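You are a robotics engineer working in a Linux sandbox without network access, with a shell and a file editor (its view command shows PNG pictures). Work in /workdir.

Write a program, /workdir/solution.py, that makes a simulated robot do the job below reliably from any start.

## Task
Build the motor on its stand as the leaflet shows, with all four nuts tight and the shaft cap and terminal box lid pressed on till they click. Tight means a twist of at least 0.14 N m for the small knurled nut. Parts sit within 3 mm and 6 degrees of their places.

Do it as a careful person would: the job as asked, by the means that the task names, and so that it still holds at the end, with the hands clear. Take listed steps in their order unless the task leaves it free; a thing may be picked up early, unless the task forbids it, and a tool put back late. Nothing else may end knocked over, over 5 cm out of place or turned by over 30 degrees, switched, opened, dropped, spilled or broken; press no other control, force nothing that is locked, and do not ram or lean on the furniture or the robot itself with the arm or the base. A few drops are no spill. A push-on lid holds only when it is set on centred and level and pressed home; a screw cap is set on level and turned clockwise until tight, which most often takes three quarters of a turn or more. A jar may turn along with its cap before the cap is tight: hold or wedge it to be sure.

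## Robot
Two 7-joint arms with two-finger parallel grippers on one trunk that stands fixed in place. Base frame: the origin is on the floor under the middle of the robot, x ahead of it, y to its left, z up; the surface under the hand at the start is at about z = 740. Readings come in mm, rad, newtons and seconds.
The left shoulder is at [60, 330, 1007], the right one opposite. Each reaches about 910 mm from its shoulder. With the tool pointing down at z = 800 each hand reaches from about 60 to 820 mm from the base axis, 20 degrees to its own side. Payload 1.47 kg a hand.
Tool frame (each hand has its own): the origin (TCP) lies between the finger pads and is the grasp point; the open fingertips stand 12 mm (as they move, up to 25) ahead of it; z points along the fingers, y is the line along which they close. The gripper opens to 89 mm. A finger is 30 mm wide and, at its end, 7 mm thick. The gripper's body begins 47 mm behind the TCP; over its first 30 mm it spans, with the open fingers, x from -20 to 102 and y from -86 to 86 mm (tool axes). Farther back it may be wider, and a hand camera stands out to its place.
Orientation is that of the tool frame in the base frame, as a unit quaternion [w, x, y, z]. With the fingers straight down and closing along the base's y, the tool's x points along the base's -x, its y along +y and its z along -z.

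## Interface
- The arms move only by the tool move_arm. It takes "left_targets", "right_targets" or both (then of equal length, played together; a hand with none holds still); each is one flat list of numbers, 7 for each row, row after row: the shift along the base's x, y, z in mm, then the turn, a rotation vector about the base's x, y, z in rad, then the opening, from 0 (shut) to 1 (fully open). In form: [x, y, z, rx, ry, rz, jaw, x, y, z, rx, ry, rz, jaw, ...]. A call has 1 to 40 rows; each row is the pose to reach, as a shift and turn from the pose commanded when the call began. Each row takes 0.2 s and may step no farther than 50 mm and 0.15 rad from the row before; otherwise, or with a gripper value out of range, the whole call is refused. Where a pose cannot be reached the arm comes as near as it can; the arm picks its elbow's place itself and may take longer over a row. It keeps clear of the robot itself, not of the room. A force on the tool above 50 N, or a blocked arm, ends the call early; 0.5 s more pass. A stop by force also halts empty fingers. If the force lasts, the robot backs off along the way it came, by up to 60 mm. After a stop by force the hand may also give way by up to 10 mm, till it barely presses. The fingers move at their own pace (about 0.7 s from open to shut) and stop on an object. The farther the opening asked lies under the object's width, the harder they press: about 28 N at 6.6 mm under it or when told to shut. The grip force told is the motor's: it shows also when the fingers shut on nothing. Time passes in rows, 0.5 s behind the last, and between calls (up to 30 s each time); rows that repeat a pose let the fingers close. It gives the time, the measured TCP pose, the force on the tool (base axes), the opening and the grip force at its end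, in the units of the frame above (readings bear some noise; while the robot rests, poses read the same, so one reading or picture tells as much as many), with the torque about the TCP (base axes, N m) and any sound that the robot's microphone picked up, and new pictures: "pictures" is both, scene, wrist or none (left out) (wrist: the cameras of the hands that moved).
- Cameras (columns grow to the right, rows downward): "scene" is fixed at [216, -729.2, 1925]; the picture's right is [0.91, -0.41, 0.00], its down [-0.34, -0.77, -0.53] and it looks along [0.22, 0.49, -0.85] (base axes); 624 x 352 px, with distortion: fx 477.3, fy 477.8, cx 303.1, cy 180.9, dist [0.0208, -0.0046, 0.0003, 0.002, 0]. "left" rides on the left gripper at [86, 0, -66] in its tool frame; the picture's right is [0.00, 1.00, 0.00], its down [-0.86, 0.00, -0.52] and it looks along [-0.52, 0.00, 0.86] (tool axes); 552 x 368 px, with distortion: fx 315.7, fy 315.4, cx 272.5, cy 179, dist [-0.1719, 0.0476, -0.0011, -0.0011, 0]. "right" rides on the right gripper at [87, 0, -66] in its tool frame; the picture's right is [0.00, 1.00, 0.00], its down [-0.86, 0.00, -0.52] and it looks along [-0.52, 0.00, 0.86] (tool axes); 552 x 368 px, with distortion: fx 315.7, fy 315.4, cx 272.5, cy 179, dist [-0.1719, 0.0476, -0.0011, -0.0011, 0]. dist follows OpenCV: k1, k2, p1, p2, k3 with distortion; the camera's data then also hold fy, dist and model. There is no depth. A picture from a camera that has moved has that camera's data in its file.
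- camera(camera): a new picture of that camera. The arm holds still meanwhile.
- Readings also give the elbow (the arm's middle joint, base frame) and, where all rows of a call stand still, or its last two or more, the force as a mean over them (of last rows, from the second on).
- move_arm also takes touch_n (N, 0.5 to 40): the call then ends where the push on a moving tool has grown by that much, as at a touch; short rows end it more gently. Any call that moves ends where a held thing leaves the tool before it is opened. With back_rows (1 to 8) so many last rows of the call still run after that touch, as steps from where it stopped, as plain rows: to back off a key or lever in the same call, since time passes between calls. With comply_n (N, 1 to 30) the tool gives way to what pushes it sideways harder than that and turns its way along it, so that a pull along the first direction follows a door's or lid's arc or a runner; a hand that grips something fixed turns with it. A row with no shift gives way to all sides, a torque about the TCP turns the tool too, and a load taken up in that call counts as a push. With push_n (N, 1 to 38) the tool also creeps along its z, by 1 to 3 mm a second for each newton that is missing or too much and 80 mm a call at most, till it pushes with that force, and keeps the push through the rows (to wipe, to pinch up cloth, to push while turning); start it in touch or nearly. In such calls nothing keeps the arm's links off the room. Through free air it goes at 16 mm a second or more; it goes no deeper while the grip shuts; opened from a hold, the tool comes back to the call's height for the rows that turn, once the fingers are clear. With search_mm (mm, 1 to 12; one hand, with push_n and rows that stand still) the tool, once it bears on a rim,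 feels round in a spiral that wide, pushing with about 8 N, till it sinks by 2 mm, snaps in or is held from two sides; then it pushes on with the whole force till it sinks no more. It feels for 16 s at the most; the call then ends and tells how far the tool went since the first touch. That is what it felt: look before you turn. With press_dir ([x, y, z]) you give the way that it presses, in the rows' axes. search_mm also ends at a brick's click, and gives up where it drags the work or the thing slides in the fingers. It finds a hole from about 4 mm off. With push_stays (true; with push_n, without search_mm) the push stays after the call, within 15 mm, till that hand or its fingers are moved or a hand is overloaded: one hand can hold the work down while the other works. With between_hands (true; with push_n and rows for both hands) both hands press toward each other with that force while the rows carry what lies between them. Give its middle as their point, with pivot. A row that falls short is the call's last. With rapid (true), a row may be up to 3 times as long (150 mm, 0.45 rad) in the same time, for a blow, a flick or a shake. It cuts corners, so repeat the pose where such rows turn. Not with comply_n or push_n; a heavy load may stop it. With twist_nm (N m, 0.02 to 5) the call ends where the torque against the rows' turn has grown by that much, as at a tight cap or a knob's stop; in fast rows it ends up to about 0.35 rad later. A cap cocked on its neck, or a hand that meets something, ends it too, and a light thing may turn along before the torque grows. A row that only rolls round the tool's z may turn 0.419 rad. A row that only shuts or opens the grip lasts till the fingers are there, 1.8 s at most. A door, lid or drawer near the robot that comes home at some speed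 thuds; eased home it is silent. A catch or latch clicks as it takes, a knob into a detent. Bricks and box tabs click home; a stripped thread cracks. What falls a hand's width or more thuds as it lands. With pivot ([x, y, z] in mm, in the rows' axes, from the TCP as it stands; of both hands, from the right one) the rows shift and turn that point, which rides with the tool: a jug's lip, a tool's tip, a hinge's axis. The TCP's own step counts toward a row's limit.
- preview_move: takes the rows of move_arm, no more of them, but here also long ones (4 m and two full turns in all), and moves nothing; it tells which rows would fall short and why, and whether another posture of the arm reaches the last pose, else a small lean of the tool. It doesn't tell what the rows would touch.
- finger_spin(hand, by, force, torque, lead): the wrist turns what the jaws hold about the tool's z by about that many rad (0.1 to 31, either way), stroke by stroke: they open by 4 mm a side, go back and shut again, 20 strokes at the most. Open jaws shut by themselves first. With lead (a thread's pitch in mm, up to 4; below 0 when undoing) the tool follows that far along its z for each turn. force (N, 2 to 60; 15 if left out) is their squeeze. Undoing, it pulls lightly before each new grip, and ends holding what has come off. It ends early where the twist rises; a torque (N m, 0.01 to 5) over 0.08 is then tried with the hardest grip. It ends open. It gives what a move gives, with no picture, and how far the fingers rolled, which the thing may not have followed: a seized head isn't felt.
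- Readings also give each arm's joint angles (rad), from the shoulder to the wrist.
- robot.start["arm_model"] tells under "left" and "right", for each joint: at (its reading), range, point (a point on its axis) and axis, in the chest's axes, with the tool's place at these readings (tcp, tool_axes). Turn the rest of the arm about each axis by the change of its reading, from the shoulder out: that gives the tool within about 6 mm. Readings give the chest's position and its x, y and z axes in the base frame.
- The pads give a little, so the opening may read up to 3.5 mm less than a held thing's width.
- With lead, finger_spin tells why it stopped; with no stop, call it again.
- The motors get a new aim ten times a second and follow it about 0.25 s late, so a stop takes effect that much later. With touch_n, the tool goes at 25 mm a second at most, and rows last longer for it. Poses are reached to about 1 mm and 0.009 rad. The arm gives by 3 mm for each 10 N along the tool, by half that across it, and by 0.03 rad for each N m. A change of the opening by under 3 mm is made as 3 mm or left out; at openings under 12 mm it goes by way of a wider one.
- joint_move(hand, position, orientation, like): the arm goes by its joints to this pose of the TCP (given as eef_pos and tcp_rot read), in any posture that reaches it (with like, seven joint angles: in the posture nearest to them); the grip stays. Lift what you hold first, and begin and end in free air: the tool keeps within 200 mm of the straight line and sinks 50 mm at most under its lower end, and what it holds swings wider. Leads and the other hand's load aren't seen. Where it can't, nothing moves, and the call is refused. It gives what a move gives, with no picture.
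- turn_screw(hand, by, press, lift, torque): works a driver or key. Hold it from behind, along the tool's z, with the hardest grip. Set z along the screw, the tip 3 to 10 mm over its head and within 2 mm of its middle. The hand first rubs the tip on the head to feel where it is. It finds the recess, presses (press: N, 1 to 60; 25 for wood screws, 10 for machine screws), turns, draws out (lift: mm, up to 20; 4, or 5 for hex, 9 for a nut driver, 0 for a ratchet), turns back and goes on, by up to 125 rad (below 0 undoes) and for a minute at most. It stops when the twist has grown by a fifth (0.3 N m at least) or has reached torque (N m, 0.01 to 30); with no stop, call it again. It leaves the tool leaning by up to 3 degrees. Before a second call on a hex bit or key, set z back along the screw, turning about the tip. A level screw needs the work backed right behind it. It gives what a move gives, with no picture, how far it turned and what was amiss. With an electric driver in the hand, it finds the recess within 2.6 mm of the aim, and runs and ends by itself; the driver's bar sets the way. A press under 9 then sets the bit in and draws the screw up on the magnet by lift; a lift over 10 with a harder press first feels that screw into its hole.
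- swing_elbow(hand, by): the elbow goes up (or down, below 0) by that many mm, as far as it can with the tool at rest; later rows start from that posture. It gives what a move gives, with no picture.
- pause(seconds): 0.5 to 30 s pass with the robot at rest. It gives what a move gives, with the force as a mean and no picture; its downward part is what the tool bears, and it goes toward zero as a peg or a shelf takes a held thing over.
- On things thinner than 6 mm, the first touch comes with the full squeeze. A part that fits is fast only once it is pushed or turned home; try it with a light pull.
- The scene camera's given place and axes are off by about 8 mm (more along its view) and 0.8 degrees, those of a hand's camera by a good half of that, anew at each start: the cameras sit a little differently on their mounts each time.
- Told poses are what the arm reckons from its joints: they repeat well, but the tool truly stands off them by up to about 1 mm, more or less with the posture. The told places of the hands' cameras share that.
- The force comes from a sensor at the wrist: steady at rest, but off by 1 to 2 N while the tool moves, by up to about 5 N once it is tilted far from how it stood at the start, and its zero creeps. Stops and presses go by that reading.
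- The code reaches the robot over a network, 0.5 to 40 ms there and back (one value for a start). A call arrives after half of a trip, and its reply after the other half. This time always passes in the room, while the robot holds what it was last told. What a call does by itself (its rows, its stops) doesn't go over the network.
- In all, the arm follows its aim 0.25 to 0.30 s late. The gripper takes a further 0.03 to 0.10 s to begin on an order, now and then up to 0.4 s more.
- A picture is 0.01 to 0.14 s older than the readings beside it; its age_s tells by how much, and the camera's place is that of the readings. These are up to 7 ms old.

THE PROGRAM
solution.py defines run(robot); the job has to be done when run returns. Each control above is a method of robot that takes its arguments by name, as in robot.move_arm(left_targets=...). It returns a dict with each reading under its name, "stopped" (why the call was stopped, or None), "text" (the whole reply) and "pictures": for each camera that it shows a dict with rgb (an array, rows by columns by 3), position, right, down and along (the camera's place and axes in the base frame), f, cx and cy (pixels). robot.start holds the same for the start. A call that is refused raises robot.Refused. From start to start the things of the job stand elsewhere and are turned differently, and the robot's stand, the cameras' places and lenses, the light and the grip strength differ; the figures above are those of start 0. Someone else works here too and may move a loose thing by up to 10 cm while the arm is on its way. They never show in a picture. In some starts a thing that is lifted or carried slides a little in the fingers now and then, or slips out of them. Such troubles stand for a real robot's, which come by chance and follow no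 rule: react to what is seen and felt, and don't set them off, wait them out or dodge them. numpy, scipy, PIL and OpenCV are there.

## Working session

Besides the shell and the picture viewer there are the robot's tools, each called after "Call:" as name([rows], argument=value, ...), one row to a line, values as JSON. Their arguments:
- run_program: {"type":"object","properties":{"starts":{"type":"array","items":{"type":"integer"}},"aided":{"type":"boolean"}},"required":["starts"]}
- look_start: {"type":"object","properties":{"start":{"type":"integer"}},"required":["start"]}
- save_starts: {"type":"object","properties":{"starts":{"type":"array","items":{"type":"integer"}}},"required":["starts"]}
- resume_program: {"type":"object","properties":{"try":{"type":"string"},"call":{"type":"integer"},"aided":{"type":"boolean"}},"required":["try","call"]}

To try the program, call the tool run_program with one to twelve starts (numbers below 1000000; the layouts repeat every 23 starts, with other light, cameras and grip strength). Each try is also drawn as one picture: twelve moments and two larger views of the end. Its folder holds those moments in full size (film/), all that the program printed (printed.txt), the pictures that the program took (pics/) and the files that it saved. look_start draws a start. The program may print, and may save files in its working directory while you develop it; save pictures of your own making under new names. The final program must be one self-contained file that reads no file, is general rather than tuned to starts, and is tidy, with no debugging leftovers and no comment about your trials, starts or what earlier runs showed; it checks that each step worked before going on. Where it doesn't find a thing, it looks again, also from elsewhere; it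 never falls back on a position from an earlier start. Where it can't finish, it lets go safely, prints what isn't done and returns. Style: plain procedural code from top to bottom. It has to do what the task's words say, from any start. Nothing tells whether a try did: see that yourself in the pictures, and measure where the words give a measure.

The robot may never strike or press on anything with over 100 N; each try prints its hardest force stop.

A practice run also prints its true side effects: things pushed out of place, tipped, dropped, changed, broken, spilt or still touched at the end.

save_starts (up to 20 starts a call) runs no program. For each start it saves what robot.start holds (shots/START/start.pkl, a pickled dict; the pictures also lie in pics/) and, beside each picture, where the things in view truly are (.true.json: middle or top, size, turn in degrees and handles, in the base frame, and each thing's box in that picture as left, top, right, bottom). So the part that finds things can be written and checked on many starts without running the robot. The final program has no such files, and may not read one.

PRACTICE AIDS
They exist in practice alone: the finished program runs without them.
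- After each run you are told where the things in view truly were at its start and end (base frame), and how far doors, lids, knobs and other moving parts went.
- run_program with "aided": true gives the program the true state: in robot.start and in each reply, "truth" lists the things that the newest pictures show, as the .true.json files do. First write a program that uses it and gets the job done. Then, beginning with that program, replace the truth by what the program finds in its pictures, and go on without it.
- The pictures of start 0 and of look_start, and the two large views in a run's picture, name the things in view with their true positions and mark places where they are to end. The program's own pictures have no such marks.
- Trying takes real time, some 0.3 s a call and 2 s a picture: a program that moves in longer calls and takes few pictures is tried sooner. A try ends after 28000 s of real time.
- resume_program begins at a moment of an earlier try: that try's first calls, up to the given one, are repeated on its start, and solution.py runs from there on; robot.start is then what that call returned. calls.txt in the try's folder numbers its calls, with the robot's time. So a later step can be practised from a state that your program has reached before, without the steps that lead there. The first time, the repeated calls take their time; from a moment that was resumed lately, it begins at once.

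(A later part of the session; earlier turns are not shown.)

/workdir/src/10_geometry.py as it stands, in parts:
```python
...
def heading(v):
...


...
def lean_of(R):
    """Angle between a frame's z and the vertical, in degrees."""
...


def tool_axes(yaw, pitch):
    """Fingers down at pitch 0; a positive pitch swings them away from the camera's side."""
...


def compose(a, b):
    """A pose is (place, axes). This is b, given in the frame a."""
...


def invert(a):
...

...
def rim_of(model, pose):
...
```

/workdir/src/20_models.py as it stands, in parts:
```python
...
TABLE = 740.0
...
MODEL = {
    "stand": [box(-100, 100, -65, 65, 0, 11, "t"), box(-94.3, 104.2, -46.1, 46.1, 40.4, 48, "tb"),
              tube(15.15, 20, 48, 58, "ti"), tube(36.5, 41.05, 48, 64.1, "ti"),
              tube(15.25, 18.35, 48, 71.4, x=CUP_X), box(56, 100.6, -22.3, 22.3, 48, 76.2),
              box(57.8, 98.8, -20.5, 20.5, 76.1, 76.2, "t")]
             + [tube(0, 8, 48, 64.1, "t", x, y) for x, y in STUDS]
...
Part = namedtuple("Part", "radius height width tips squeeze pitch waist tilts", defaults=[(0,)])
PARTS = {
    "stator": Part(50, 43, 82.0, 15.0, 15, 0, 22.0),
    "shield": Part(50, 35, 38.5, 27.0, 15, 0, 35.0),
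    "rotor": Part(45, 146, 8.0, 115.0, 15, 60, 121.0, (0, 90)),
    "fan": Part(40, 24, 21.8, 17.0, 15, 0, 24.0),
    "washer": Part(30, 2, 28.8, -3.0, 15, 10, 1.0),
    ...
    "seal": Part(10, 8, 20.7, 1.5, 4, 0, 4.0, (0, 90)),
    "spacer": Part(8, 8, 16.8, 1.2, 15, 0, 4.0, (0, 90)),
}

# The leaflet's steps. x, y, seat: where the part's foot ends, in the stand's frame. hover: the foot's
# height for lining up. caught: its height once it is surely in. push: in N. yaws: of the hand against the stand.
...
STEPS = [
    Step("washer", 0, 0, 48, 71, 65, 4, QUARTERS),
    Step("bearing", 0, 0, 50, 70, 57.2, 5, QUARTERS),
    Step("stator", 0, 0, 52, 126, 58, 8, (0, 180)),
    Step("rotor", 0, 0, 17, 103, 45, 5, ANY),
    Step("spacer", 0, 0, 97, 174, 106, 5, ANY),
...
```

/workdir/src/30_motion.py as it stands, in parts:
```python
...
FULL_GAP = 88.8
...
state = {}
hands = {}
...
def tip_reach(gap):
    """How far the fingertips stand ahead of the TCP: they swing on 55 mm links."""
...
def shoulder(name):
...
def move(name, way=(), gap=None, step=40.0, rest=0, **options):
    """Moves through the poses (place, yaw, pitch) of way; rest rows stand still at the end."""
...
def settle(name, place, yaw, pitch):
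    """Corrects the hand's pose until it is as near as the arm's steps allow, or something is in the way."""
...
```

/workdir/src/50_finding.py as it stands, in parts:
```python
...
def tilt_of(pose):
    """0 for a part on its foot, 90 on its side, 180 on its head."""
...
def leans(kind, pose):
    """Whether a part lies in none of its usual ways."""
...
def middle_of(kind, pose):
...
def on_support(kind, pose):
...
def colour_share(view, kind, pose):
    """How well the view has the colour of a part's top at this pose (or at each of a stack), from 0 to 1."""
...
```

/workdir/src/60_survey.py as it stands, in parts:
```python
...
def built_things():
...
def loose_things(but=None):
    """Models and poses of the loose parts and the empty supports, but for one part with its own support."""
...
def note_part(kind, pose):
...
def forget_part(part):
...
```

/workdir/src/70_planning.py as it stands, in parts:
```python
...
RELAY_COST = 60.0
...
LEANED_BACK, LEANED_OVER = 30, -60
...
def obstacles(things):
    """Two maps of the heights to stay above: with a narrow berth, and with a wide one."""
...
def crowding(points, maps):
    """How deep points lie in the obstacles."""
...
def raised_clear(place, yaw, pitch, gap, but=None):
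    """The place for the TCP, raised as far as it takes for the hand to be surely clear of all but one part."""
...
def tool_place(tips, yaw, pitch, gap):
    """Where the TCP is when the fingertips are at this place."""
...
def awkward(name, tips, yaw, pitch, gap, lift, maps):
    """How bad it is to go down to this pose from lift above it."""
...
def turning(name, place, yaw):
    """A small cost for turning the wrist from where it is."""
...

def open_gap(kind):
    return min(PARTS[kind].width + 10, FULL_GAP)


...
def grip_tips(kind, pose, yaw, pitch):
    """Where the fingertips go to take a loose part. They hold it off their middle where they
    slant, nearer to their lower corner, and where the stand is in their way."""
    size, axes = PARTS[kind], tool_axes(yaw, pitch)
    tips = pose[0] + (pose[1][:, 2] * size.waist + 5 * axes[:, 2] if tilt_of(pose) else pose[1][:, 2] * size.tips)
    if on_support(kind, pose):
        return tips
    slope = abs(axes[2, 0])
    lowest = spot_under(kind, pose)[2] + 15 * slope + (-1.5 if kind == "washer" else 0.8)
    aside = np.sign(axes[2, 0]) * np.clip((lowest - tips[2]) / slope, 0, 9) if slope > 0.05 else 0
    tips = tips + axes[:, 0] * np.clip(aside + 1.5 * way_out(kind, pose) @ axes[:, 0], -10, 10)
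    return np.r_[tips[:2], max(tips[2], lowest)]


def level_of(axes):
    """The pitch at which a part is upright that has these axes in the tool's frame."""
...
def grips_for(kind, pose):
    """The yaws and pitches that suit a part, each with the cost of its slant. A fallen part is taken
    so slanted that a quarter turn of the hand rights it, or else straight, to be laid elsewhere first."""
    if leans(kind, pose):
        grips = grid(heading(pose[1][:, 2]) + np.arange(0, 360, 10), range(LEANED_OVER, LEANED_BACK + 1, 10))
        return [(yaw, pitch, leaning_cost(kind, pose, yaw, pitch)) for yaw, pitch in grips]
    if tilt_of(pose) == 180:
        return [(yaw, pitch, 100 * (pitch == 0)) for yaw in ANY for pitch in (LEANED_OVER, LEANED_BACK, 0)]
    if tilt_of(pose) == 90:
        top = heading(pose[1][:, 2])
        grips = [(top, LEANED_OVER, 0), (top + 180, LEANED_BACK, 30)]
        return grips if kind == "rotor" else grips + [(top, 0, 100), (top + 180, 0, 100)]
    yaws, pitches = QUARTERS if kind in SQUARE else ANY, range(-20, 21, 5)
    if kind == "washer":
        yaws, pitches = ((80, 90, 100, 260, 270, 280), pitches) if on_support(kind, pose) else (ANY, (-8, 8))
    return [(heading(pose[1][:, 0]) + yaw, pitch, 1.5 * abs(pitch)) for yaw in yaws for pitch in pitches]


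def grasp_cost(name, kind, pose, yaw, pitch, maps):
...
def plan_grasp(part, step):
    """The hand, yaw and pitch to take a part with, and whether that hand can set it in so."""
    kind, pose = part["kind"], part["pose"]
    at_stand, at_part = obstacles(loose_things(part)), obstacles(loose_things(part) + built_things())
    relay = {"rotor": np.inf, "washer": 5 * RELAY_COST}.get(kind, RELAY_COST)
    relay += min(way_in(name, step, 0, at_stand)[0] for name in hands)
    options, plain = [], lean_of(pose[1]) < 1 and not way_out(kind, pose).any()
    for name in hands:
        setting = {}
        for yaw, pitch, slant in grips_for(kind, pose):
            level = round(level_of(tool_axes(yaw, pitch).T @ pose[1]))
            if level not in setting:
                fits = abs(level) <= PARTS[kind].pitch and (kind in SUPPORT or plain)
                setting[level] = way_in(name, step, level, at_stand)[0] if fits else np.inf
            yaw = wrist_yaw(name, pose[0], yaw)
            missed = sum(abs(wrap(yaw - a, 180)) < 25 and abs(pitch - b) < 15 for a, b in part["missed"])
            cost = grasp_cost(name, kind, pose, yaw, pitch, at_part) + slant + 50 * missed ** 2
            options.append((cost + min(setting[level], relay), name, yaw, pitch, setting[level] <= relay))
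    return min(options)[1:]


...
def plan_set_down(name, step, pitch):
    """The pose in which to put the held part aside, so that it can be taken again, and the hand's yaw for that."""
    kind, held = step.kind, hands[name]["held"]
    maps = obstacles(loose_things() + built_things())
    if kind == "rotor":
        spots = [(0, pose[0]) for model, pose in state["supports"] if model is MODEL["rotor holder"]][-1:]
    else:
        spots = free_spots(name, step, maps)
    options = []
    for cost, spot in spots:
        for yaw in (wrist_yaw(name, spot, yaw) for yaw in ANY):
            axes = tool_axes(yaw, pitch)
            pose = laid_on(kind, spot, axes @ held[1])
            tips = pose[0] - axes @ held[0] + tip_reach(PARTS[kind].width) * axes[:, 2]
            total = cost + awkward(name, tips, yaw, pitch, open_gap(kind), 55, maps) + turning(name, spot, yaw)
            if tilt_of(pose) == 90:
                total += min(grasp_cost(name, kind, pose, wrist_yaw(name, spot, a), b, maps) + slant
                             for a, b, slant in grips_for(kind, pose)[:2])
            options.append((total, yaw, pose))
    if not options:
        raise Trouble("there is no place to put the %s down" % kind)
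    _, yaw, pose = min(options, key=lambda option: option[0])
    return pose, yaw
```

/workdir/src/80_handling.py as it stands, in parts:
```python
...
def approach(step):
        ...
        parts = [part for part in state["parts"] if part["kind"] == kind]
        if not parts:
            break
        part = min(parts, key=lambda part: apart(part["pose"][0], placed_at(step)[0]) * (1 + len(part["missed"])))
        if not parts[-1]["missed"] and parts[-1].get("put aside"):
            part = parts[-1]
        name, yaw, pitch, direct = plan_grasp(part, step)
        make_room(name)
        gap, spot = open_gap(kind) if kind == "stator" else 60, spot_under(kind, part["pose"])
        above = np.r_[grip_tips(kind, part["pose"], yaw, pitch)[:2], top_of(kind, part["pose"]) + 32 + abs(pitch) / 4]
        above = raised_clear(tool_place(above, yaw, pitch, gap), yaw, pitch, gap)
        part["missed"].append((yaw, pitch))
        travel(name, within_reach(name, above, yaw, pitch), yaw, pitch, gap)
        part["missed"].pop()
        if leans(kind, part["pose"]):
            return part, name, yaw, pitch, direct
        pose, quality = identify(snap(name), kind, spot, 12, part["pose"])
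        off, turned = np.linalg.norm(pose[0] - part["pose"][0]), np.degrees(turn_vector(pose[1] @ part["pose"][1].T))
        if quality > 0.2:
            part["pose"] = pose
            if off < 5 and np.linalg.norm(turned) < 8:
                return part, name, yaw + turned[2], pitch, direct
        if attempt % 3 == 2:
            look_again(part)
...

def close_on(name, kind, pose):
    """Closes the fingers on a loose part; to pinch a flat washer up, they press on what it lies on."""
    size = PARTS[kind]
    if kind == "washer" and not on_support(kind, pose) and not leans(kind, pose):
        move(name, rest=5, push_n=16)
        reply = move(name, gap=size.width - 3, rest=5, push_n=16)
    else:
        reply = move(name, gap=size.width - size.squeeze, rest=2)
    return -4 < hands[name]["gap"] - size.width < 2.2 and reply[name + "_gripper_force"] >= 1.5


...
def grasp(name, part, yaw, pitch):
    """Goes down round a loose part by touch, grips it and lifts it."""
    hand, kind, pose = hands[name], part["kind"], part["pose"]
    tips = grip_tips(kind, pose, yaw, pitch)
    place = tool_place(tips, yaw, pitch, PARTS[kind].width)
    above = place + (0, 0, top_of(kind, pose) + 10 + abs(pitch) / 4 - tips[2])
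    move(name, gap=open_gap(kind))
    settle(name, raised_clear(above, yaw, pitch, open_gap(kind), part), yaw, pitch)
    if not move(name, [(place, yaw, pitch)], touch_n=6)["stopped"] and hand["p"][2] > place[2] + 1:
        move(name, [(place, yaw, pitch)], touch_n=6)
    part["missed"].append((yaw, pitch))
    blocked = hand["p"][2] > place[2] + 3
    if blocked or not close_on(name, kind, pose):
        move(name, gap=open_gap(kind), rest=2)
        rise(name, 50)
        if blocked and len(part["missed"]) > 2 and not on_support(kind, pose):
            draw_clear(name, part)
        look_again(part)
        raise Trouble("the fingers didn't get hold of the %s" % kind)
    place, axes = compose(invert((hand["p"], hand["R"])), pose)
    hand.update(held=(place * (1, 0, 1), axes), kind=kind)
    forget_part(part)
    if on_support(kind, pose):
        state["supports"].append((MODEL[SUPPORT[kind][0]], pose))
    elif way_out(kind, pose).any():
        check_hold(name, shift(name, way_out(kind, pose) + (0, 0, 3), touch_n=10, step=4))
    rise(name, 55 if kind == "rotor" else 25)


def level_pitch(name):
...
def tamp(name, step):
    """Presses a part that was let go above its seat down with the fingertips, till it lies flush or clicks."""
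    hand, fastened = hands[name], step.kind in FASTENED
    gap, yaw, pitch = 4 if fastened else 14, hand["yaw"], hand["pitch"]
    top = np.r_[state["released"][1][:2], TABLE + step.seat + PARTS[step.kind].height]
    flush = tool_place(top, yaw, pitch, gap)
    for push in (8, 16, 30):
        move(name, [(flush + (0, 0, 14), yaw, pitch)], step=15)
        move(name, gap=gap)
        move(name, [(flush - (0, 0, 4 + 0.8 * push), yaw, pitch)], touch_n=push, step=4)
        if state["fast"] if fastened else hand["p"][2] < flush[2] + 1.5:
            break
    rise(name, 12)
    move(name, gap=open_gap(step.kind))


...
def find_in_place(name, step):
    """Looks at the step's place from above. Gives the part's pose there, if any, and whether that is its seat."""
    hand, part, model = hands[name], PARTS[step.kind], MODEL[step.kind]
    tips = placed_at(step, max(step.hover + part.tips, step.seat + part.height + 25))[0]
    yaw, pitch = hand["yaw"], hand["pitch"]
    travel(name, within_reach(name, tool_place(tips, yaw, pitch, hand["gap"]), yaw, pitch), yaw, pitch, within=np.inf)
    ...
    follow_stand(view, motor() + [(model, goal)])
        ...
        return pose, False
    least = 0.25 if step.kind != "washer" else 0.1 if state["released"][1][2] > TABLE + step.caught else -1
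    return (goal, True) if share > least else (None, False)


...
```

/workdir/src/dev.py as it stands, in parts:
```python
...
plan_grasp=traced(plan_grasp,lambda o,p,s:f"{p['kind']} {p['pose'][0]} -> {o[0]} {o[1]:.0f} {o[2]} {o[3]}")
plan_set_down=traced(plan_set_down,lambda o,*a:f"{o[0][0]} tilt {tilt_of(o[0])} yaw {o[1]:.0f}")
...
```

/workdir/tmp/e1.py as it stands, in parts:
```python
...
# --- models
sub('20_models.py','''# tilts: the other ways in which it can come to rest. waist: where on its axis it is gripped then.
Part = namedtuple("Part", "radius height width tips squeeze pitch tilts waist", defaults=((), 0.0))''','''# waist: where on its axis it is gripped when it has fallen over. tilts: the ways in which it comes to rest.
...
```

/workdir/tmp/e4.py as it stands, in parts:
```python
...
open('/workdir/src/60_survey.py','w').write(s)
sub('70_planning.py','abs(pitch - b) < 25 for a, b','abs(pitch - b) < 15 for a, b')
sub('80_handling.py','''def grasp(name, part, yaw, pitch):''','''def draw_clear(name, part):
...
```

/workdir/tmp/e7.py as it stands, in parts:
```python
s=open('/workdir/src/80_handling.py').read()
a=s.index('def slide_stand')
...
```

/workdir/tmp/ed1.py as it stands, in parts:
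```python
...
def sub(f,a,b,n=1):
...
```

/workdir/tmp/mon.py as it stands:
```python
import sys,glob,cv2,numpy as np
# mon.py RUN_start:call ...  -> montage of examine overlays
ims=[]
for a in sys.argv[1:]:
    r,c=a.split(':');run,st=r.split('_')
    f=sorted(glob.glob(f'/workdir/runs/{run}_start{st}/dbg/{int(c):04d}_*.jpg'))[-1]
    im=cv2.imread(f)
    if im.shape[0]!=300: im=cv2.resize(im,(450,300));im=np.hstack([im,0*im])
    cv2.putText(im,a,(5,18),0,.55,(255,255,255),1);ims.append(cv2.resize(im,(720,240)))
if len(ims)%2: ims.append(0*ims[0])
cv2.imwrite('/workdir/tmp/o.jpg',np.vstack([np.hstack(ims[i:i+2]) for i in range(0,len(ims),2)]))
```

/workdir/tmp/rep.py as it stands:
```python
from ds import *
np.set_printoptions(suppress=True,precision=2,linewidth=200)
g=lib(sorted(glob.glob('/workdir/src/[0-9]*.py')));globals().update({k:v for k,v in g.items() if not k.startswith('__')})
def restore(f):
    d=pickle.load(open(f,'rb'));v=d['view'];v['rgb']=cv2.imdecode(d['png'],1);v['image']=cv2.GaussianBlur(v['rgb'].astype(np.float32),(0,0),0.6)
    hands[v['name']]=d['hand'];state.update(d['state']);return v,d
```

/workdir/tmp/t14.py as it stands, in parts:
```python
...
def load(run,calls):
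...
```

```bash
cd /workdir/tmp; sed -i "2a NAMES={'motor flange stand':'stand','preload washer':'washer','ball bearing':'bearing','fan motor stator':'stator','cage rotor':'rotor','brass spacer':'spacer','rear end shield':'shield','shaft seal':'seal','cooling fan':'fan','run capacitor':'capacitor','small knurled nut':'nut','terminal box lid':'lid','shaft cap':'cap'}" t19.py; (OMP_NUM_THREADS=1 python3 t19.py 0 > f0.txt & OMP_NUM_THREADS=1 python3 t19.py 1 > f1.txt; wait); cat f0.txt f1.txt > f.txt; python3 - <<'E'
import numpy as np
R=[l.split() for l in open('f.txt')]
for k in sorted({r[0] for r in R}):
    A=np.array([[float(r[2]),float(r[3])] for r in R if r[0]==k and r[1]=='1'])
    print(k,len(A),'share',np.percentile(A[:,0],[0,10,50]).round(2),'col',np.percentile(A[:,1],[0,10,50]).round(2))
    print('   not seated:',' '.join(f"{r[2]}/{r[3]}{'*' if r[6]=='True' else ''}{'^' if r[5]!='None' else ''}" for r in R if r[0]==k and r[1]=='0'))
E
```

```text
bearing 75 share [0.42 0.74 0.92] col [0.66 0.85 1.  ]
   not seated: 0.33/0.54*^ 0.34/0.47*^ 0.33/0.24*^ 0.38/0.00*^ 0.26/0.00*^
cap 31 share [0.26 0.57 0.69] col [1. 1. 1.]
   not seated: 
capacitor 36 share [0.44 0.62 0.92] col [0.86 0.91 1.  ]
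   not seated: 0.22/0.00
fan 33 share [0.33 0.38 0.53] col [0.56 0.68 0.81]
   not seated: 
lid 11 share [0.34 0.55 0.67] col [1. 1. 1.]
   not seated: 0.87/1.00*^ 0.67/1.00*^ 0.62/1.00*^ 0.63/1.00*^ 0.73/1.00*^ 0.73/1.00*^ 0.47/1.00*^ 0.61/1.00*^ 0.45/1.00*^ 0.79/1.00*^ 0.68/1.00*^ 0.85/1.00*^ 0.86/1.00*^ 0.30/0.73^ 0.57/1.00*^ 0.66/0.84*^ 0.55/1.00*^ 0.84/1.00*^ 0.77/1.00*^ 0.72/1.00*^ 0.75/1.00*^ 0.63/1.00*^
nut 146 share [0.55 0.72 0.82] col [0.52 1.   1.  ]
   not seated: 
rotor 35 share [0.42 0.54 0.61] col [0.86 0.88 0.89]
   not seated: 
seal 34 share [0.39 0.7  0.79] col [0.76 0.8  0.82]
   not seated: 
shield 35 share [0.57 0.65 0.75] col [0.86 0.94 0.98]
   not seated: 
spacer 33 share [0.43 0.54 0.71] col [0.4  0.67 0.74]
   not seated: 0.18/0.00 0.26/0.00*^
stator 45 share [0.4  0.43 0.5 ] col [0.77 0.81 0.83]
   not seated: 0.19/0.00
washer 37 share [0.15 0.26 0.46] col [0.28 0.45 0.55]
   not seated: 0.11/0.05*^ 0.07/0.08*^ 0.13/0.00*^
```

```bash
cd /workdir/tmp; grep -E "^(bearing|washer) 0" f.txt; grep -E "^washer 1" f.txt | sort -k4 | head -5;  grep -E "^lid 0" f.txt | sort -k3 | head -3; grep -E "^(nut|spacer) 1" f.txt | sort -k4 | head -4
```

```text
bearing 0 0.33 0.54 0 105.0 True 032_start312 411
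bearing 0 0.34 0.47 0 105.0 True 038_start401 224
bearing 0 0.33 0.24 1 105.0 True 038_start403 188
washer 0 0.11 0.05 1 48.0 True 038_start405 50
washer 0 0.07 0.08 1 48.0 True 032_start313 49
bearing 0 0.38 0.00 1 50.0 True 038_start408 67
washer 0 0.13 0.00 1 48.0 True 038_start410 51
bearing 0 0.26 0.00 1 50.0 True 038_start412 152
washer 1 0.49 0.28 0 48.0 True 033_start1019 54
washer 1 0.50 0.31 0 48.0 True 038_start412 137
washer 1 0.37 0.42 0 48.0 True 037_start2014 50
washer 1 0.42 0.45 0 48.0 True 033_start1014 53
washer 1 0.62 0.45 0 48.0 True 037_start2023 53
lid 0 0.30 0.73 1 74.3 False 032_start321 709
lid 0 0.45 1.00 0 70.0 True 037_start2021 375
lid 0 0.47 1.00 0 70.0 True 037_start2017 395
spacer 1 0.54 0.40 0 97.0 True 038_start407 456
nut 1 0.79 0.52 0 107.5 True 037_start2012 219
spacer 1 0.45 0.58 0 97.0 True 033_start1013 173
nut 1 0.79 0.61 0 107.5 True 033_start1018 190
```

```bash
cd /workdir; python3 tmp/lg.py 032 312 400 412 | grep -v "travel<" | cut -c1-190 | tail -14; python3 tmp/lg.py 038 401 214 224 | grep -v "travel<" | cut -c1-190| tail -14; python3 - <<'E'
import cv2,glob,numpy as np
ims=[]
for r,c in (('032_start312',411),('038_start401',224),('038_start403',188),('038_start405',50),('033_start1019',54),('038_start412',137)):
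    f=sorted(glob.glob(f'/workdir/runs/{r}/dbg/{c:04d}_find*.jpg'),key=lambda f:int(f.split('_')[-1][:-4]))[0]
    im=cv2.imread(f)[100:500,300:800];cv2.putText(im,f'{r}:{c}',(5,18),0,.55,(255,255,255),1);ims.append(im)
cv2.imwrite('/workdir/tmp/o.jpg',np.vstack([np.hstack(ims[:3]),np.hstack(ims[3:])]))
E
```

```text
406 fit follow_stand<line_up stand q 0.69 n 709 mv [0.7 0.7 -0.] z 0.0 lean 0.0 yaw -97.4 at [554.8 -0.3] TRUE-est [0.5 -0.6] z 0 tilt 0 yaw -97.0
407 L settle<line_up 2 p [554.4 0.2 938.6] tip 173.9 yaw 98/0 gap 29.2 28N F [0.9 -0.6 -0.6] stops so far: 1, the hardest at 50 N
408 L lower<feel_in 19 p [554.8 -0.7 867.7] tip 103.0 yaw 98/0 gap 29.2 28N F [-0.2 -1.9 4.6] stops so far: 1, the hardest at 50 N
408 ** lower bearing foot 99.3
409 L open_fingers<set_in 2 p [554.7 -0.6 867.7] tip 103.5 yaw 98/0 gap 37.2 0N F [0.6 -0.2 -0.6] stops so far: 1, the hardest at 50 N
409 ** set_in
411 fit follow_stand<find_in_place stand q 0.71 n 732 mv [0.2 0. 0.] z 0.0 lean 0.0 yaw -97.5 at [554.8 -0.5] TRUE-est [0.5 -0.4] z 0 tilt 0 yaw -97.0
411 fit follow_stand<find_in_place stand q 0.71 n 732 mv [0.2 0. 0.] z 0.0 lean 0.0 yaw -97.5 at [554.8 -0.5] TRUE-est [0.5 -0.4] z 0 tilt 0 yaw -97.0
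411 fit find_in_place<follow_up bearing q 0.35 n 149 mv [-0.3 0.1 -0.1] z 105.1 lean 0.0 yaw -97.5 at [554.7 -0.3] TRUE-est [0.3 -0.7] z 97 tilt 0 yaw -157.0
411 fit find_in_place<follow_up bearing q 0.34 n 149 mv [-0. 0.1 0.1] z 109.7 lean 1.8 yaw -97.5 at [554.7 -0.5] TRUE-est [0.4 -0.6] z 97 tilt 0 yaw -157.0
411 ** find_in_place bearing 105.0 True fast False
411 ** follow_up
411 === STEP 6 shield
411 ** plan_grasp shield [478.3 -178.4 740.] -> right -85 0 True
219 fit follow_stand<line_up stand q 0.60 n 1058 mv [0.5 0.4 -0.] z 0.0 lean 0.0 yaw -90.9 at [479.4 -11.7] TRUE-est [-0.4 0.8] z 0 tilt 0 yaw -91.0
220 R settle<line_up 2 p [477.7 -11.4 938.8] tip 174.1 yaw -16/-0 gap 29.3 28N F [-0.1 0.1 0.3]
221 R lower<feel_in 19 p [477.8 -11.1 866.3] tip 101.6 yaw -16/-0 gap 29.3 28N F [-0.8 -0.4 4.2]
221 ** lower bearing foot 97.5
222 R open_fingers<set_in 2 p [477.9 -11. 865.1] tip 100.9 yaw -16/-0 gap 37.1 0N F [-0.1 0.6 0.7]
222 ** set_in
224 fit follow_stand<find_in_place stand q 0.60 n 1071 mv [-0.1 -0.3 0.] z 0.0 lean 0.0 yaw -90.9 at [479.4 -12.] TRUE-est [-0.4 1.1] z 0 tilt 0 yaw -91.0
224 fit follow_stand<find_in_place stand q 0.60 n 1071 mv [-0.1 -0.3 0.] z 0.0 lean 0.0 yaw -90.9 at [479.4 -12.] TRUE-est [-0.4 1.1] z 0 tilt 0 yaw -91.0
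224 fit find_in_place<follow_up bearing q 0.31 n 145 mv [-0.1 -0.2 -0.] z 105.0 lean 0.0 yaw -90.9 at [479.4 -12.2] TRUE-est [-0.4 1.2] z 50 tilt 0 yaw -97.0
224 fit find_in_place<follow_up bearing q 0.34 n 148 mv [0. 0. 1.] z 106.0 lean 0.8 yaw -90.9 at [479.3 -11.9] TRUE-est [-0.3 0.9] z 50 tilt 0 yaw -97.0
224 ** find_in_place bearing 105.0 True fast False
224 ** follow_up
224 === STEP 6 shield
224 ** plan_grasp shield [318. -90.5 740.] -> right -20 0 True
```

View /workdir/tmp/o.jpg

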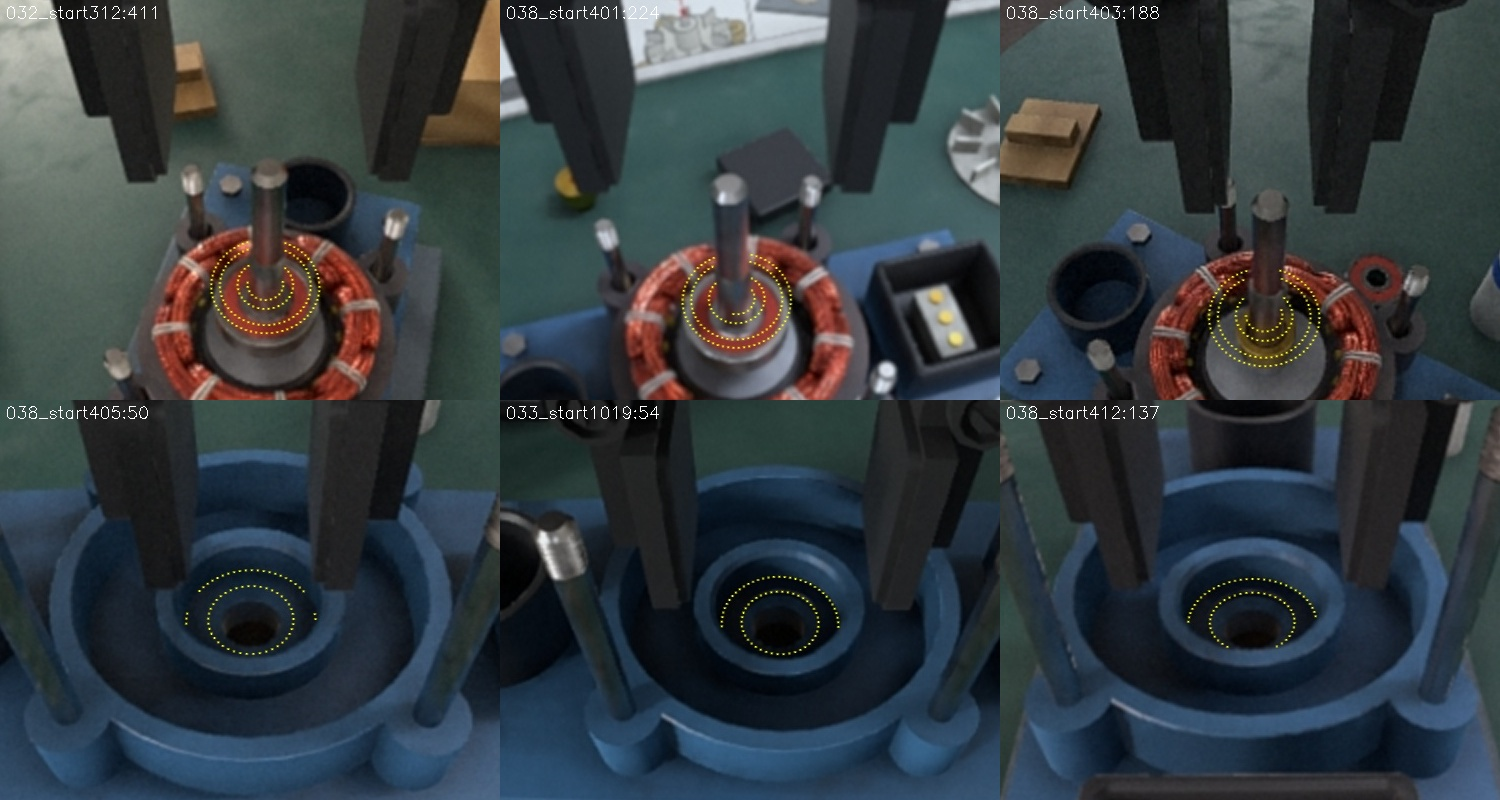

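```bash
cd /workdir; python3 tmp/lg.py 038 408 0 9999 'STEP 1[3-5]|drop (cap|lid)|plan_grasp (cap|capacitor)|plan_set_down|TROUBLE.*(cap|lid)|(EXAMINE|identify) cap' | sed -n '/STEP 13/,$p' | cut -c1-170 | head -48
```

```text
542 === STEP 13 cap
542 ** plan_grasp cap [538.9 -207.4 740.] -> right -180 0 True
544 identify cap q 0.78 col 1.00 mv [0.9 0.9 -0.] z 0.0 lean 0.0 yaw 0.0 at [539.8 -208.3] TRUE-est [0.2 1.3] z 0 tilt 0 yaw -92.0
550 INJECT TROUBLE drop cap h143 s92
551 !! set_in TROUBLE the cap slipped out of the fingers
557 ** plan_grasp cap [518.1 -59.4 740.] -> right -15 0 True
559 identify cap q 0.71 col 1.00 mv [-1. -0.5 -0.] z 0.0 lean 0.0 yaw 0.0 at [519. -60.1] TRUE-est [-0. 1.1] z 0 tilt 0 yaw -82.0
572 EXAMINE cap spot [519. -60.1 740.] q 0.75 2s top 0 mid [518.6 -59.9 747.5] mv [0.4 0.1 0.1] z 0.0 lean 0.0 yaw 0.0 at [518.6 -59.9] TRUE-est [0.4 0.9] z 0 tilt 0 yaw 
572 !! grasp TROUBLE the fingers didn't get hold of the cap
574 ** plan_grasp cap [518.6 -59.9 740.] -> left 15 0 True
578 identify cap q 0.75 col 1.00 mv [-0.1 0.4 0.] z 0.0 lean 0.0 yaw 0.0 at [518.6 -59.5] TRUE-est [0.4 0.5] z 0 tilt 0 yaw -82.0
591 EXAMINE cap spot [518.6 -59.5 740.] q 0.76 2s top 0 mid [518.7 -59.6 747.5] mv [-0.1 -0.1 -0.] z 0.0 lean 0.0 yaw -0.0 at [518.7 -59.6] TRUE-est [0.3 0.6] z 0 tilt 0 
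591 !! grasp TROUBLE the fingers didn't get hold of the cap
593 ** plan_grasp cap [518.7 -59.6 740.] -> left 45 0 True
596 identify cap q 0.79 col 1.00 mv [0.2 0.3 0.] z 0.0 lean 0.0 yaw -0.0 at [518.4 -59.5] TRUE-est [0.6 0.5] z 0 tilt 0 yaw -82.0
617 EXAMINE cap spot [518.4 -59.5 740.] q 0.58 8s top 73 mid [522.4 -45.6 749.] mv [0.8 7. -9.] z 9.0 lean 90.0 yaw 73.1 at [520.3 -52.7] TRUE-est [-0.4 0.6] z -3 tilt 87
617 !! grasp TROUBLE the fingers didn't get hold of the cap
619 ** plan_grasp cap [520.3 -52.7 749.] -> left 73 0 False
622 identify cap q 0.68 col 1.00 mv [-0.5 -0.6 -0.] z 9.0 lean 90.0 yaw 78.5 at [521. -52.4] TRUE-est [-0.5 0.1] z -3 tilt 87 yaw -23.0
635 EXAMINE cap spot [522.5 -45.1 740.] q 0.62 8s top 75 mid [522.7 -45.6 749.] mv [2.1 -7.9 -8.8] z 9.0 lean 90.0 yaw 75.4 at [520.8 -52.8] TRUE-est [-0.7 0.6] z -3 tilt
635 !! grasp TROUBLE the fingers didn't get hold of the cap
637 ** plan_grasp cap [520.8 -52.8 749.] -> left 75 0 False
640 identify cap q 0.59 col 1.00 mv [0.1 0.7 0.] z 9.0 lean 90.0 yaw 75.6 at [520.1 -52.7] TRUE-est [0. 0.4] z -3 tilt 87 yaw -23.0
655 EXAMINE cap spot [522. -45.4 740.] q 0.60 8s top 75 mid [522.5 -45.6 749.] mv [1.9 -7.5 -8.8] z 9.0 lean 90.0 yaw 75.0 at [520.5 -52.8] TRUE-est [-0.5 0.6] z -3 tilt 
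655 !! grasp TROUBLE the fingers didn't get hold of the cap
657 ** plan_grasp cap [520.5 -52.8 749.] -> left 75 -60 False
660 identify cap q 0.56 col 1.00 mv [-3.8 -4.8 -6.7] z 9.0 lean 90.0 yaw 164.4 at [527.2 -46.6] TRUE-est [2. -0.4] z -3 tilt 87 yaw -23.0
660 ** plan_grasp cap [527.2 -46.6 749.] -> right -196 -60 False
663 identify cap q 0.63 col 1.00 mv [-2. 7.8 -3.4] z 9.0 lean 90.0 yaw 73.5 at [521.2 -53.] TRUE-est [-1.4 0.9] z -3 tilt 87 yaw -23.0
663 ** plan_grasp cap [521.2 -53. 749.] -> left 73 -60 False
666 identify cap q 0.57 col 1.00 mv [-3.9 -3.8 -6.8] z 9.0 lean 90.0 yaw 165.5 at [527.2 -46.6] TRUE-est [2.1 -0.2] z -3 tilt 87 yaw -23.0
674 EXAMINE cap spot [519.9 -44.8 740.] q 0.63 8s top 74 mid [522.5 -45.5 749.] mv [-0.1 -7.8 -9.1] z 9.0 lean 90.0 yaw 74.2 at [520.5 -52.7] TRUE-est [-0.5 0.5] z -3 til
674 ** plan_grasp cap [520.5 -52.7 749.] -> left 74 -60 False
677 identify cap q 0.56 col 1.00 mv [-3.8 5. -6.6] z 9.0 lean 90.0 yaw -13.0 at [517.8 -44.] TRUE-est [-3.1 0.6] z -3 tilt 87 yaw -23.0
677 ** plan_grasp cap [517.8 -44. 749.] -> left -13 0 False
679 identify cap q 0.58 col 1.00 mv [-4.9 5.2 0.] z 9.0 lean 90.0 yaw -105.6 at [523.7 -40.] TRUE-est [0.3 2.2] z -3 tilt 87 yaw -23.0
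679 ** plan_grasp cap [523.7 -40. 749.] -> right -106 -60 False
683 identify cap q 0.51 col 1.00 mv [-6.4 0.1 -11.] z 9.0 lean 90.0 yaw 77.3 at [520.4 -52.3] TRUE-est [-0.1 0.] z -3 tilt 87 yaw -23.0
691 EXAMINE cap spot [522.1 -45. 740.] q 0.64 9s top 76 mid [522.8 -45.6 749.] mv [1.5 -7.9 -8.9] z 9.0 lean 90.0 yaw 75.6 at [521. -52.9] TRUE-est [-0.8 0.6] z -3 tilt 8
691 ** plan_grasp cap [521. -52.9 749.] -> left 76 -60 False
694 identify cap q 0.58 col 1.00 mv [-3.9 -4.5 -6.8] z 9.0 lean 90.0 yaw 164.6 at [527.3 -46.5] TRUE-est [1.9 -0.5] z -3 tilt 87 yaw -23.0
694 ** plan_grasp cap [527.3 -46.5 749.] -> right -195 -60 False
697 identify cap q 0.68 col 1.00 mv [-2. 7.8 -3.5] z 9.0 lean 90.0 yaw 73.5 at [521.3 -52.9] TRUE-est [-1.4 0.7] z -3 tilt 87 yaw -23.0
697 !! approach TROUBLE the cap wasn't found
699 ** plan_grasp cap [521.3 -52.9 749.] -> left 73 -60 False
702 identify cap q 0.46 col 1.00 mv [-0.6 -0. -1.] z 9.0 lean 90.0 yaw 82.0 at [521.7 -51.8] TRUE-est [-0.7 -0.7] z -3 tilt 87 yaw -23.0
702 ** plan_grasp cap [521.7 -51.8 749.] -> left 82 -60 False
704 identify cap q 0.59 col 1.00 mv [-3. -4.7 -5.3] z 9.0 lean 90.0 yaw 165.3 at [527.2 -46.4] TRUE-est [2.1 -0.5] z -3 tilt 87 yaw -23.0
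```

```bash
cd /workdir; python3 tmp/lg.py 038 409 600 690 'STEP|drop|plan_|TROUBLE|EXAMINE|identify|\*\* lower|measure_hold held' | cut -c1-170 | head -24
```

```text
600 identify lid q 0.59 col 1.00 mv [-0.9 -0.7 -0.] z 0.0 lean 0.0 yaw 12.5 at [726.3 -161.2]
608 INJECT TROUBLE drop lid h144 s80
609 !! set_in TROUBLE the lid slipped out of the fingers
616 ** plan_grasp lid [440. -32.2 740.] -> right -37 0 True
619 identify lid q 0.41 col 1.00 mv [4.6 0.4 -0.] z 0.0 lean 0.0 yaw 53.0 at [436.6 -29.1]
627 ** measure_hold held [-0.3 -0. 30.9] level 0.1
630 ** lower lid foot 76.5
633 ** measure_hold held [-0.3 -0.2 30.9] level 0.1
636 ** lower lid foot 76.3
639 ** measure_hold held [-0.2 -0.3 30.9] level 0.1
642 ** lower lid foot 76.3
648 ** lower lid foot 76.4
651 ** lower lid foot 76.2
657 ** lower lid foot 76.6
663 ** lower lid foot 76.3
666 ** lower lid foot 76.5
672 ** lower lid foot 76.4
675 ** measure_hold held [-0.3 -0.3 30.9] level 0.1
677 ** lower lid foot 76.4
683 ** lower lid foot 76.2
686 ** lower lid foot 76.6
689 ** lower lid foot 76.5
```

```bash
cd /workdir; python3 tmp/lg.py 038 408 559 566 | grep -v "travel<" | cut -c1-150; python3 tmp/lg.py 038 408 596 611 | grep -v "travel<" | cut -c1-150;  python3 tmp/mon.py 038_408:572 038_408:617 038_408:660 038_409:619 038_409:627 038_409:600
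```

```text
559 identify cap q 0.71 col 1.00 mv [-1. -0.5 -0.] z 0.0 lean 0.0 yaw 0.0 at [519. -60.1] TRUE-est [-0. 1.1] z 0 tilt 0 yaw -82.0
559 ** approach
560 R grasp<bring 1 p [517.2 -60. 806.9] tip 42.1 yaw -15/0 gap 28.1 0N F [0.2 0.3 -0.1]
561 R settle<grasp 2 p [519.1 -58.8 789.9] tip 25.1 yaw -15/0 gap 28.1 0N F [0. 0.4 -0.5]
562 R settle<grasp 2 p [519.5 -60.6 789.9] tip 25.1 yaw -15/0 gap 28.1 0N F [0. 0.4 -0.5]
563 R settle<grasp 2 p [518.4 -60. 790.] tip 25.2 yaw -15/0 gap 28.1 0N F [-0.1 0.4 -0.4]
564 R grasp<bring 1 p [518.6 -58.8 774.1] tip 9.3 yaw -15/0 gap 27.7 0N F [-1.1 -0.3 2.1] @1 TOUCH
565 R grasp<bring 2 p [518.5 -58.8 774.2] tip 9.4 yaw -15/0 gap 27.7 0N F [0. -0.2 0.4]
566 R rise<grasp 5 p [518.4 -59.2 823.6] tip 58.8 yaw -15/0 gap 28.1 0N F [0. 0.3 -0.4]
596 identify cap q 0.79 col 1.00 mv [0.2 0.3 0.] z 0.0 lean 0.0 yaw -0.0 at [518.4 -59.5] TRUE-est [0.6 0.5] z 0 tilt 0 yaw -82.0
596 ** approach
597 L grasp<bring 1 p [518.5 -58.6 807.9] tip 43.1 yaw 45/0 gap 28.4 0N F [-0.3 -0.2 -0.8]
598 L settle<grasp 2 p [518.9 -58.8 789.7] tip 24.9 yaw 45/0 gap 28.4 0N F [-0.4 -0.2 -0.9]
599 L settle<grasp 2 p [517.9 -58.4 789.7] tip 24.9 yaw 45/0 gap 28.4 0N F [-0.3 -0.2 -0.8]
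600 L grasp<bring 1 p [517.6 -59.6 773.8] tip 9.0 yaw 45/0 gap 28.4 1N F [-0.7 0. 0.2] @1 TOUCH
601 L grasp<bring 2 p [517.6 -59.7 773.8] tip 9.0 yaw 45/0 gap 28.4 0N F [-0.4 -0.1 -0.5]
602 L rise<grasp 5 p [518. -59.2 823.4] tip 58.6 yaw 45/0 gap 28.4 0N F [-0.4 -0.3 -1.1]
604 L draw_clear<grasp 1 p [517.6 -59.3 779.3] tip 15.0 yaw 75/0 gap 0.0 22N F [-0.3 0. -0.2] @1 TOUCH
605 L draw_clear<grasp 1 p [517.6 -59.3 779.2] tip 14.9 yaw 75/0 gap 0.0 22N F [-1.5 1.1 2.8]
606 L draw_clear<grasp 8 p [526.8 -27.3 777.9] tip 13.6 yaw 75/0 gap 0.0 22N F [-0.1 2.1 2.4]
607 L rise<draw_clear 5 p [525.8 -30.3 827.5] tip 63.2 yaw 75/0 gap 0.0 22N F [-0.5 -0.2 -0.8]
607 ** draw_clear
```

View /workdir/tmp/o.jpg

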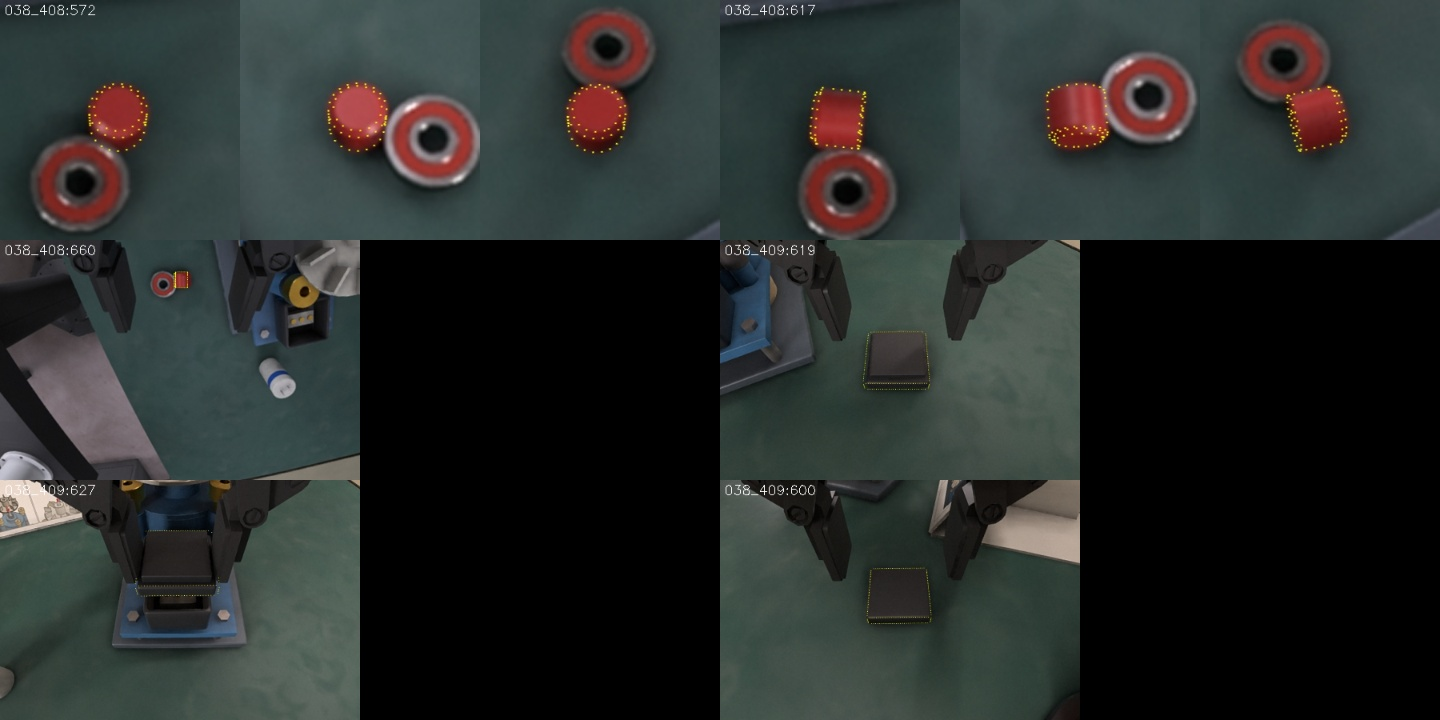

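```bash
cd /workdir/tmp; cp -r ../src src_v2; cat > e8.py <<'E'
from ed1 import *
H,P='80_handling.py','70_planning.py'
sub(H,'''    least = 0.25 if step.kind != "washer" else 0.1 if state["released"][1][2] > TABLE + step.caught else -1
    return''','''    fell = state["released"][1][2] > TABLE + step.caught
    share *= min(2 * colour_share(view, step.kind, goal), 1) if fell else 1
    least = 0.25 if step.kind != "washer" else 0.1 if fell else -1
    return''')
sub(P,'''def open_gap(kind):
    return min(PARTS[kind].width + 10, FULL_GAP)
''','''def size_for(kind, pose, pitch):
    """A part's sizes for a grip at this pitch: straight from above, a fallen rotor is taken by its cage."""
    return ROTOR_CAGE if kind == "rotor" and tilt_of(pose) and not pitch else PARTS[kind]


def open_gap(size):
    return min(size.width + 10, FULL_GAP)
''')
sub('20_models.py','''    "spacer": Part(8, 8, 16.8, 1.2, 15, 0, 4.0, (0, 90)),
}
''','''    "spacer": Part(8, 8, 16.8, 1.2, 15, 0, 4.0, (0, 90)),
}
ROTOR_CAGE = PARTS["rotor"]._replace(width=40.6, waist=54.0)
''')
sub(P,'size, axes = PARTS[kind], tool_axes(yaw, pitch)','size, axes = size_for(kind, pose, pitch), tool_axes(yaw, pitch)')
sub(P,'''        grips = [(top, LEANED_OVER, 0), (top + 180, LEANED_BACK, 30)]
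        return grips if kind == "rotor" else grips + [(top, 0, 100), (top + 180, 0, 100)]
''','''        return [(top, LEANED_OVER, 0), (top + 180, LEANED_BACK, 30), (top, 0, 100), (top + 180, 0, 100)]
''')
sub(P,'''    tips = grip_tips(kind, pose, yaw, pitch)
    distance = np.linalg.norm(tips - shoulder(name))
    return awkward(name, tips, yaw, pitch, open_gap(kind), 55, maps) + turning(name, tips, yaw) + distance / 50
''','''    tips, gap = grip_tips(kind, pose, yaw, pitch), open_gap(size_for(kind, pose, pitch))
    distance = np.linalg.norm(tips - shoulder(name))
    return awkward(name, tips, yaw, pitch, gap, 55, maps) + turning(name, tips, yaw) + distance / 50
''')
sub(P,'''    relay = {"rotor": np.inf, "washer": 5 * RELAY_COST}.get(kind, RELAY_COST)
''','''    relay = 5 * RELAY_COST if kind == "washer" else np.inf if on_support(kind, pose) else RELAY_COST
''')
sub(P,'''            cost = grasp_cost(name, kind, pose, yaw, pitch, at_part) + slant + 50 * missed ** 2
''','''            cost = grasp_cost(name, kind, pose, yaw, pitch, at_part) + slant + 50 * missed ** 2
''')
sub(P,'''    kind, held = step.kind, hands[name]["held"]
    maps = obstacles(loose_things() + built_things())
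    if kind == "rotor":
''','''    kind, held, gap = step.kind, hands[name]["held"], round(hands[name]["gap"])
    maps = obstacles(loose_things() + built_things())
    if kind == "rotor" and abs(pitch - level_of(held[1])) < 45:
''')
sub(P,'''tip_reach(PARTS[kind].width) * axes[:, 2]
            total = cost + awkward(name, tips, yaw, pitch, open_gap(kind), 55, maps) + turning(name, spot, yaw)
            if tilt_of(pose) == 90:
''','''tip_reach(gap) * axes[:, 2]
            total = cost + awkward(name, tips, yaw, pitch, gap + 10, 55, maps) + turning(name, spot, yaw)
            if tilt_of(pose) == 90:
                total += crowding(rim_of(MODEL[kind], pose), maps)
''')
sub(H,'gap, spot = open_gap(kind) if kind == "stator" else 60, spot_under','gap, spot = max(open_gap(PARTS[kind]), 60), spot_under')
sub(H,'''        if leans(kind, part["pose"]):
            return''','''        if leans(kind, part["pose"]) or kind == "rotor" and tilt_of(part["pose"]):
            return''')
sub(H,'''def close_on(name, kind, pose):
    """Closes the fingers on a loose part; to pinch a flat washer up, they press on what it lies on."""
    size = PARTS[kind]
''','''def close_on(name, kind, pose, size):
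    """Closes the fingers on a loose part; to pinch a flat washer up, they press on what it lies on."""
''')
sub(H,'''    tips = grip_tips(kind, pose, yaw, pitch)
    place = tool_place(tips, yaw, pitch, PARTS[kind].width)
''','''    tips, size = grip_tips(kind, pose, yaw, pitch), size_for(kind, pose, pitch)
    place = tool_place(tips, yaw, pitch, size.width)
''')
sub(H,'''    move(name, gap=open_gap(kind))
    settle(name, raised_clear(above, yaw, pitch, open_gap(kind), part), yaw, pitch)''','''    move(name, gap=open_gap(size))
    settle(name, raised_clear(above, yaw, pitch, open_gap(size), part), yaw, pitch)''')
sub(H,'''not close_on(name, kind, pose):
        move(name, gap=open_gap(kind), rest=2)''','''not close_on(name, kind, pose, size):
        move(name, gap=open_gap(size), rest=2)''')
sub(H,'move(name, gap=open_gap(step.kind))','move(name, gap=open_gap(PARTS[step.kind]))')
E
cat ed1.py; python3 e8.py; grep -n "open_gap" ../src/*.py; grep -n "def rim_of" -A12 ../src/10_geometry.py
```

```text
import re
def sub(f,a,b,n=1):
    p='/workdir/src/'+f;s=open(p).read()
    assert s.count(a)>=1,(f,a)
    assert n==0 or s.count(a)==n,(f,a,s.count(a))
    open(p,'w').write(s.replace(a,b))
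../src/70_planning.py:107:def open_gap(size):
../src/70_planning.py:165:    tips, gap = grip_tips(kind, pose, yaw, pitch), open_gap(size_for(kind, pose, pitch))
../src/80_handling.py:17:        gap, spot = max(open_gap(PARTS[kind]), 60), spot_under(kind, part["pose"])
../src/80_handling.py:72:    move(name, gap=open_gap(size))
../src/80_handling.py:73:    settle(name, raised_clear(above, yaw, pitch, open_gap(size), part), yaw, pitch)
../src/80_handling.py:79:        move(name, gap=open_gap(size), rest=2)
../src/80_handling.py:269:    move(name, gap=open_gap(PARTS[step.kind]))
129:def rim_of(model, pose):
130-    return points_at(pose, outline(with_all_edges(model), (1e3, 0, 0))[0])
131-
132-
133-def hidden(model, pose, points, eye, slack=0.15):
134-    """Which points a model at this pose hides from the eye (base frame)."""
135-    start = (points - pose[0]) @ pose[1]
136-    way = (eye - pose[0]) @ pose[1] - start
137-    way[abs(way) < 1e-9] = 1e-9
138-    hit = np.zeros(len(points), bool)
139-    for kind, _, size in model:
140-        if kind == "tube":
141-            x, y, inner, outer, low, high = size
```

```bash
cd /workdir/tmp; cat > t20.py <<'E'
from rep import *
import re,sys,time
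cv2.setNumThreads(1)
for st,c in ((404,301),(402,201),(406,515),(408,124),(409,135),(410,151),(411,219),(412,205)):
    d=f'/workdir/runs/038_start{st}'
    cks=[pickle.load(open(f,'rb')) for f in glob.glob(d+'/ck_*')];ck=[k for k in cks if k['state']['done']==3][0]
    hands.update(ck['hands']);state.update(ck['state'])
    f=[f for f in (f'{d}/dbg/{j:04d}.pkl' for j in range(c+1,c+9)) if os.path.exists(f)][0]
    restore(f);step=STEPS[3]
    for it in range(4):
        part=[p for p in state['parts'] if p['kind']=='rotor'][0]
        name,yaw,pitch,direct=plan_grasp(part,step);pose=part['pose']
        maps=obstacles(loose_things(part)+built_things())
        print(st,middle_of('rotor',pose).round(),f"top {heading(pose[1][:,2]):.0f} lean {lean_of(pose[1]):.0f} ->",name,f"{yaw:.0f}",pitch,direct,f"cost {grasp_cost(name,'rotor',pose,yaw,pitch,maps):.0f}")
        if direct: break
        size=size_for('rotor',pose,pitch);h=hands[name]
        h.update(p=tool_place(grip_tips('rotor',pose,yaw,pitch),yaw,pitch,size.width),R=tool_axes(yaw,pitch),yaw=yaw,pitch=pitch,gap=size.width,kind='rotor')
        h['held']=compose(invert((h['p'],h['R'])),pose);forget_part(part)
        level=level_pitch(name)
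        pitch=next(p for p in [level+t for t in (0,-90,90,-180,180)] if -63<p<33)
        pose,yaw=plan_set_down(name,step,pitch);note_part('rotor',pose);h['held']=None
E
sed -i '1a import os' t20.py; OMP_NUM_THREADS=1 python3 t20.py
```

```text
404 [657.  96. 760.] top -48 lean 90 -> left 132 0 False cost 147
404 [524. 352. 760.] top -150 lean 90 -> left 210 -60 True cost 12
402 [740. 212. 760.] top -78 lean 90 -> left 282 0 False cost 670
402 [536. 524. 760.] top -150 lean 90 -> left 210 -60 True cost 14
406 [ 738. -123.  760.] top -173 lean 90 -> left 7 30 True cost 224
408 [521. 150. 760.] top -137 lean 90 -> left 223 -60 True cost 71
409 [713. 248. 760.] top -86 lean 90 -> left 274 0 False cost 533
409 [392. 140. 760.] top -120 lean 90 -> left 240 -60 True cost 9
410 [725.  22. 760.] top -82 lean 90 -> right -82 -60 True cost 256
411 [459. 171. 760.] top -128 lean 90 -> left 232 -60 True cost 17
412 [490. 200. 760.] top -107 lean 90 -> left 253 0 False cost 16
412 [672. 380. 760.] top -105 lean 90 -> left 255 -60 True cost 13
```

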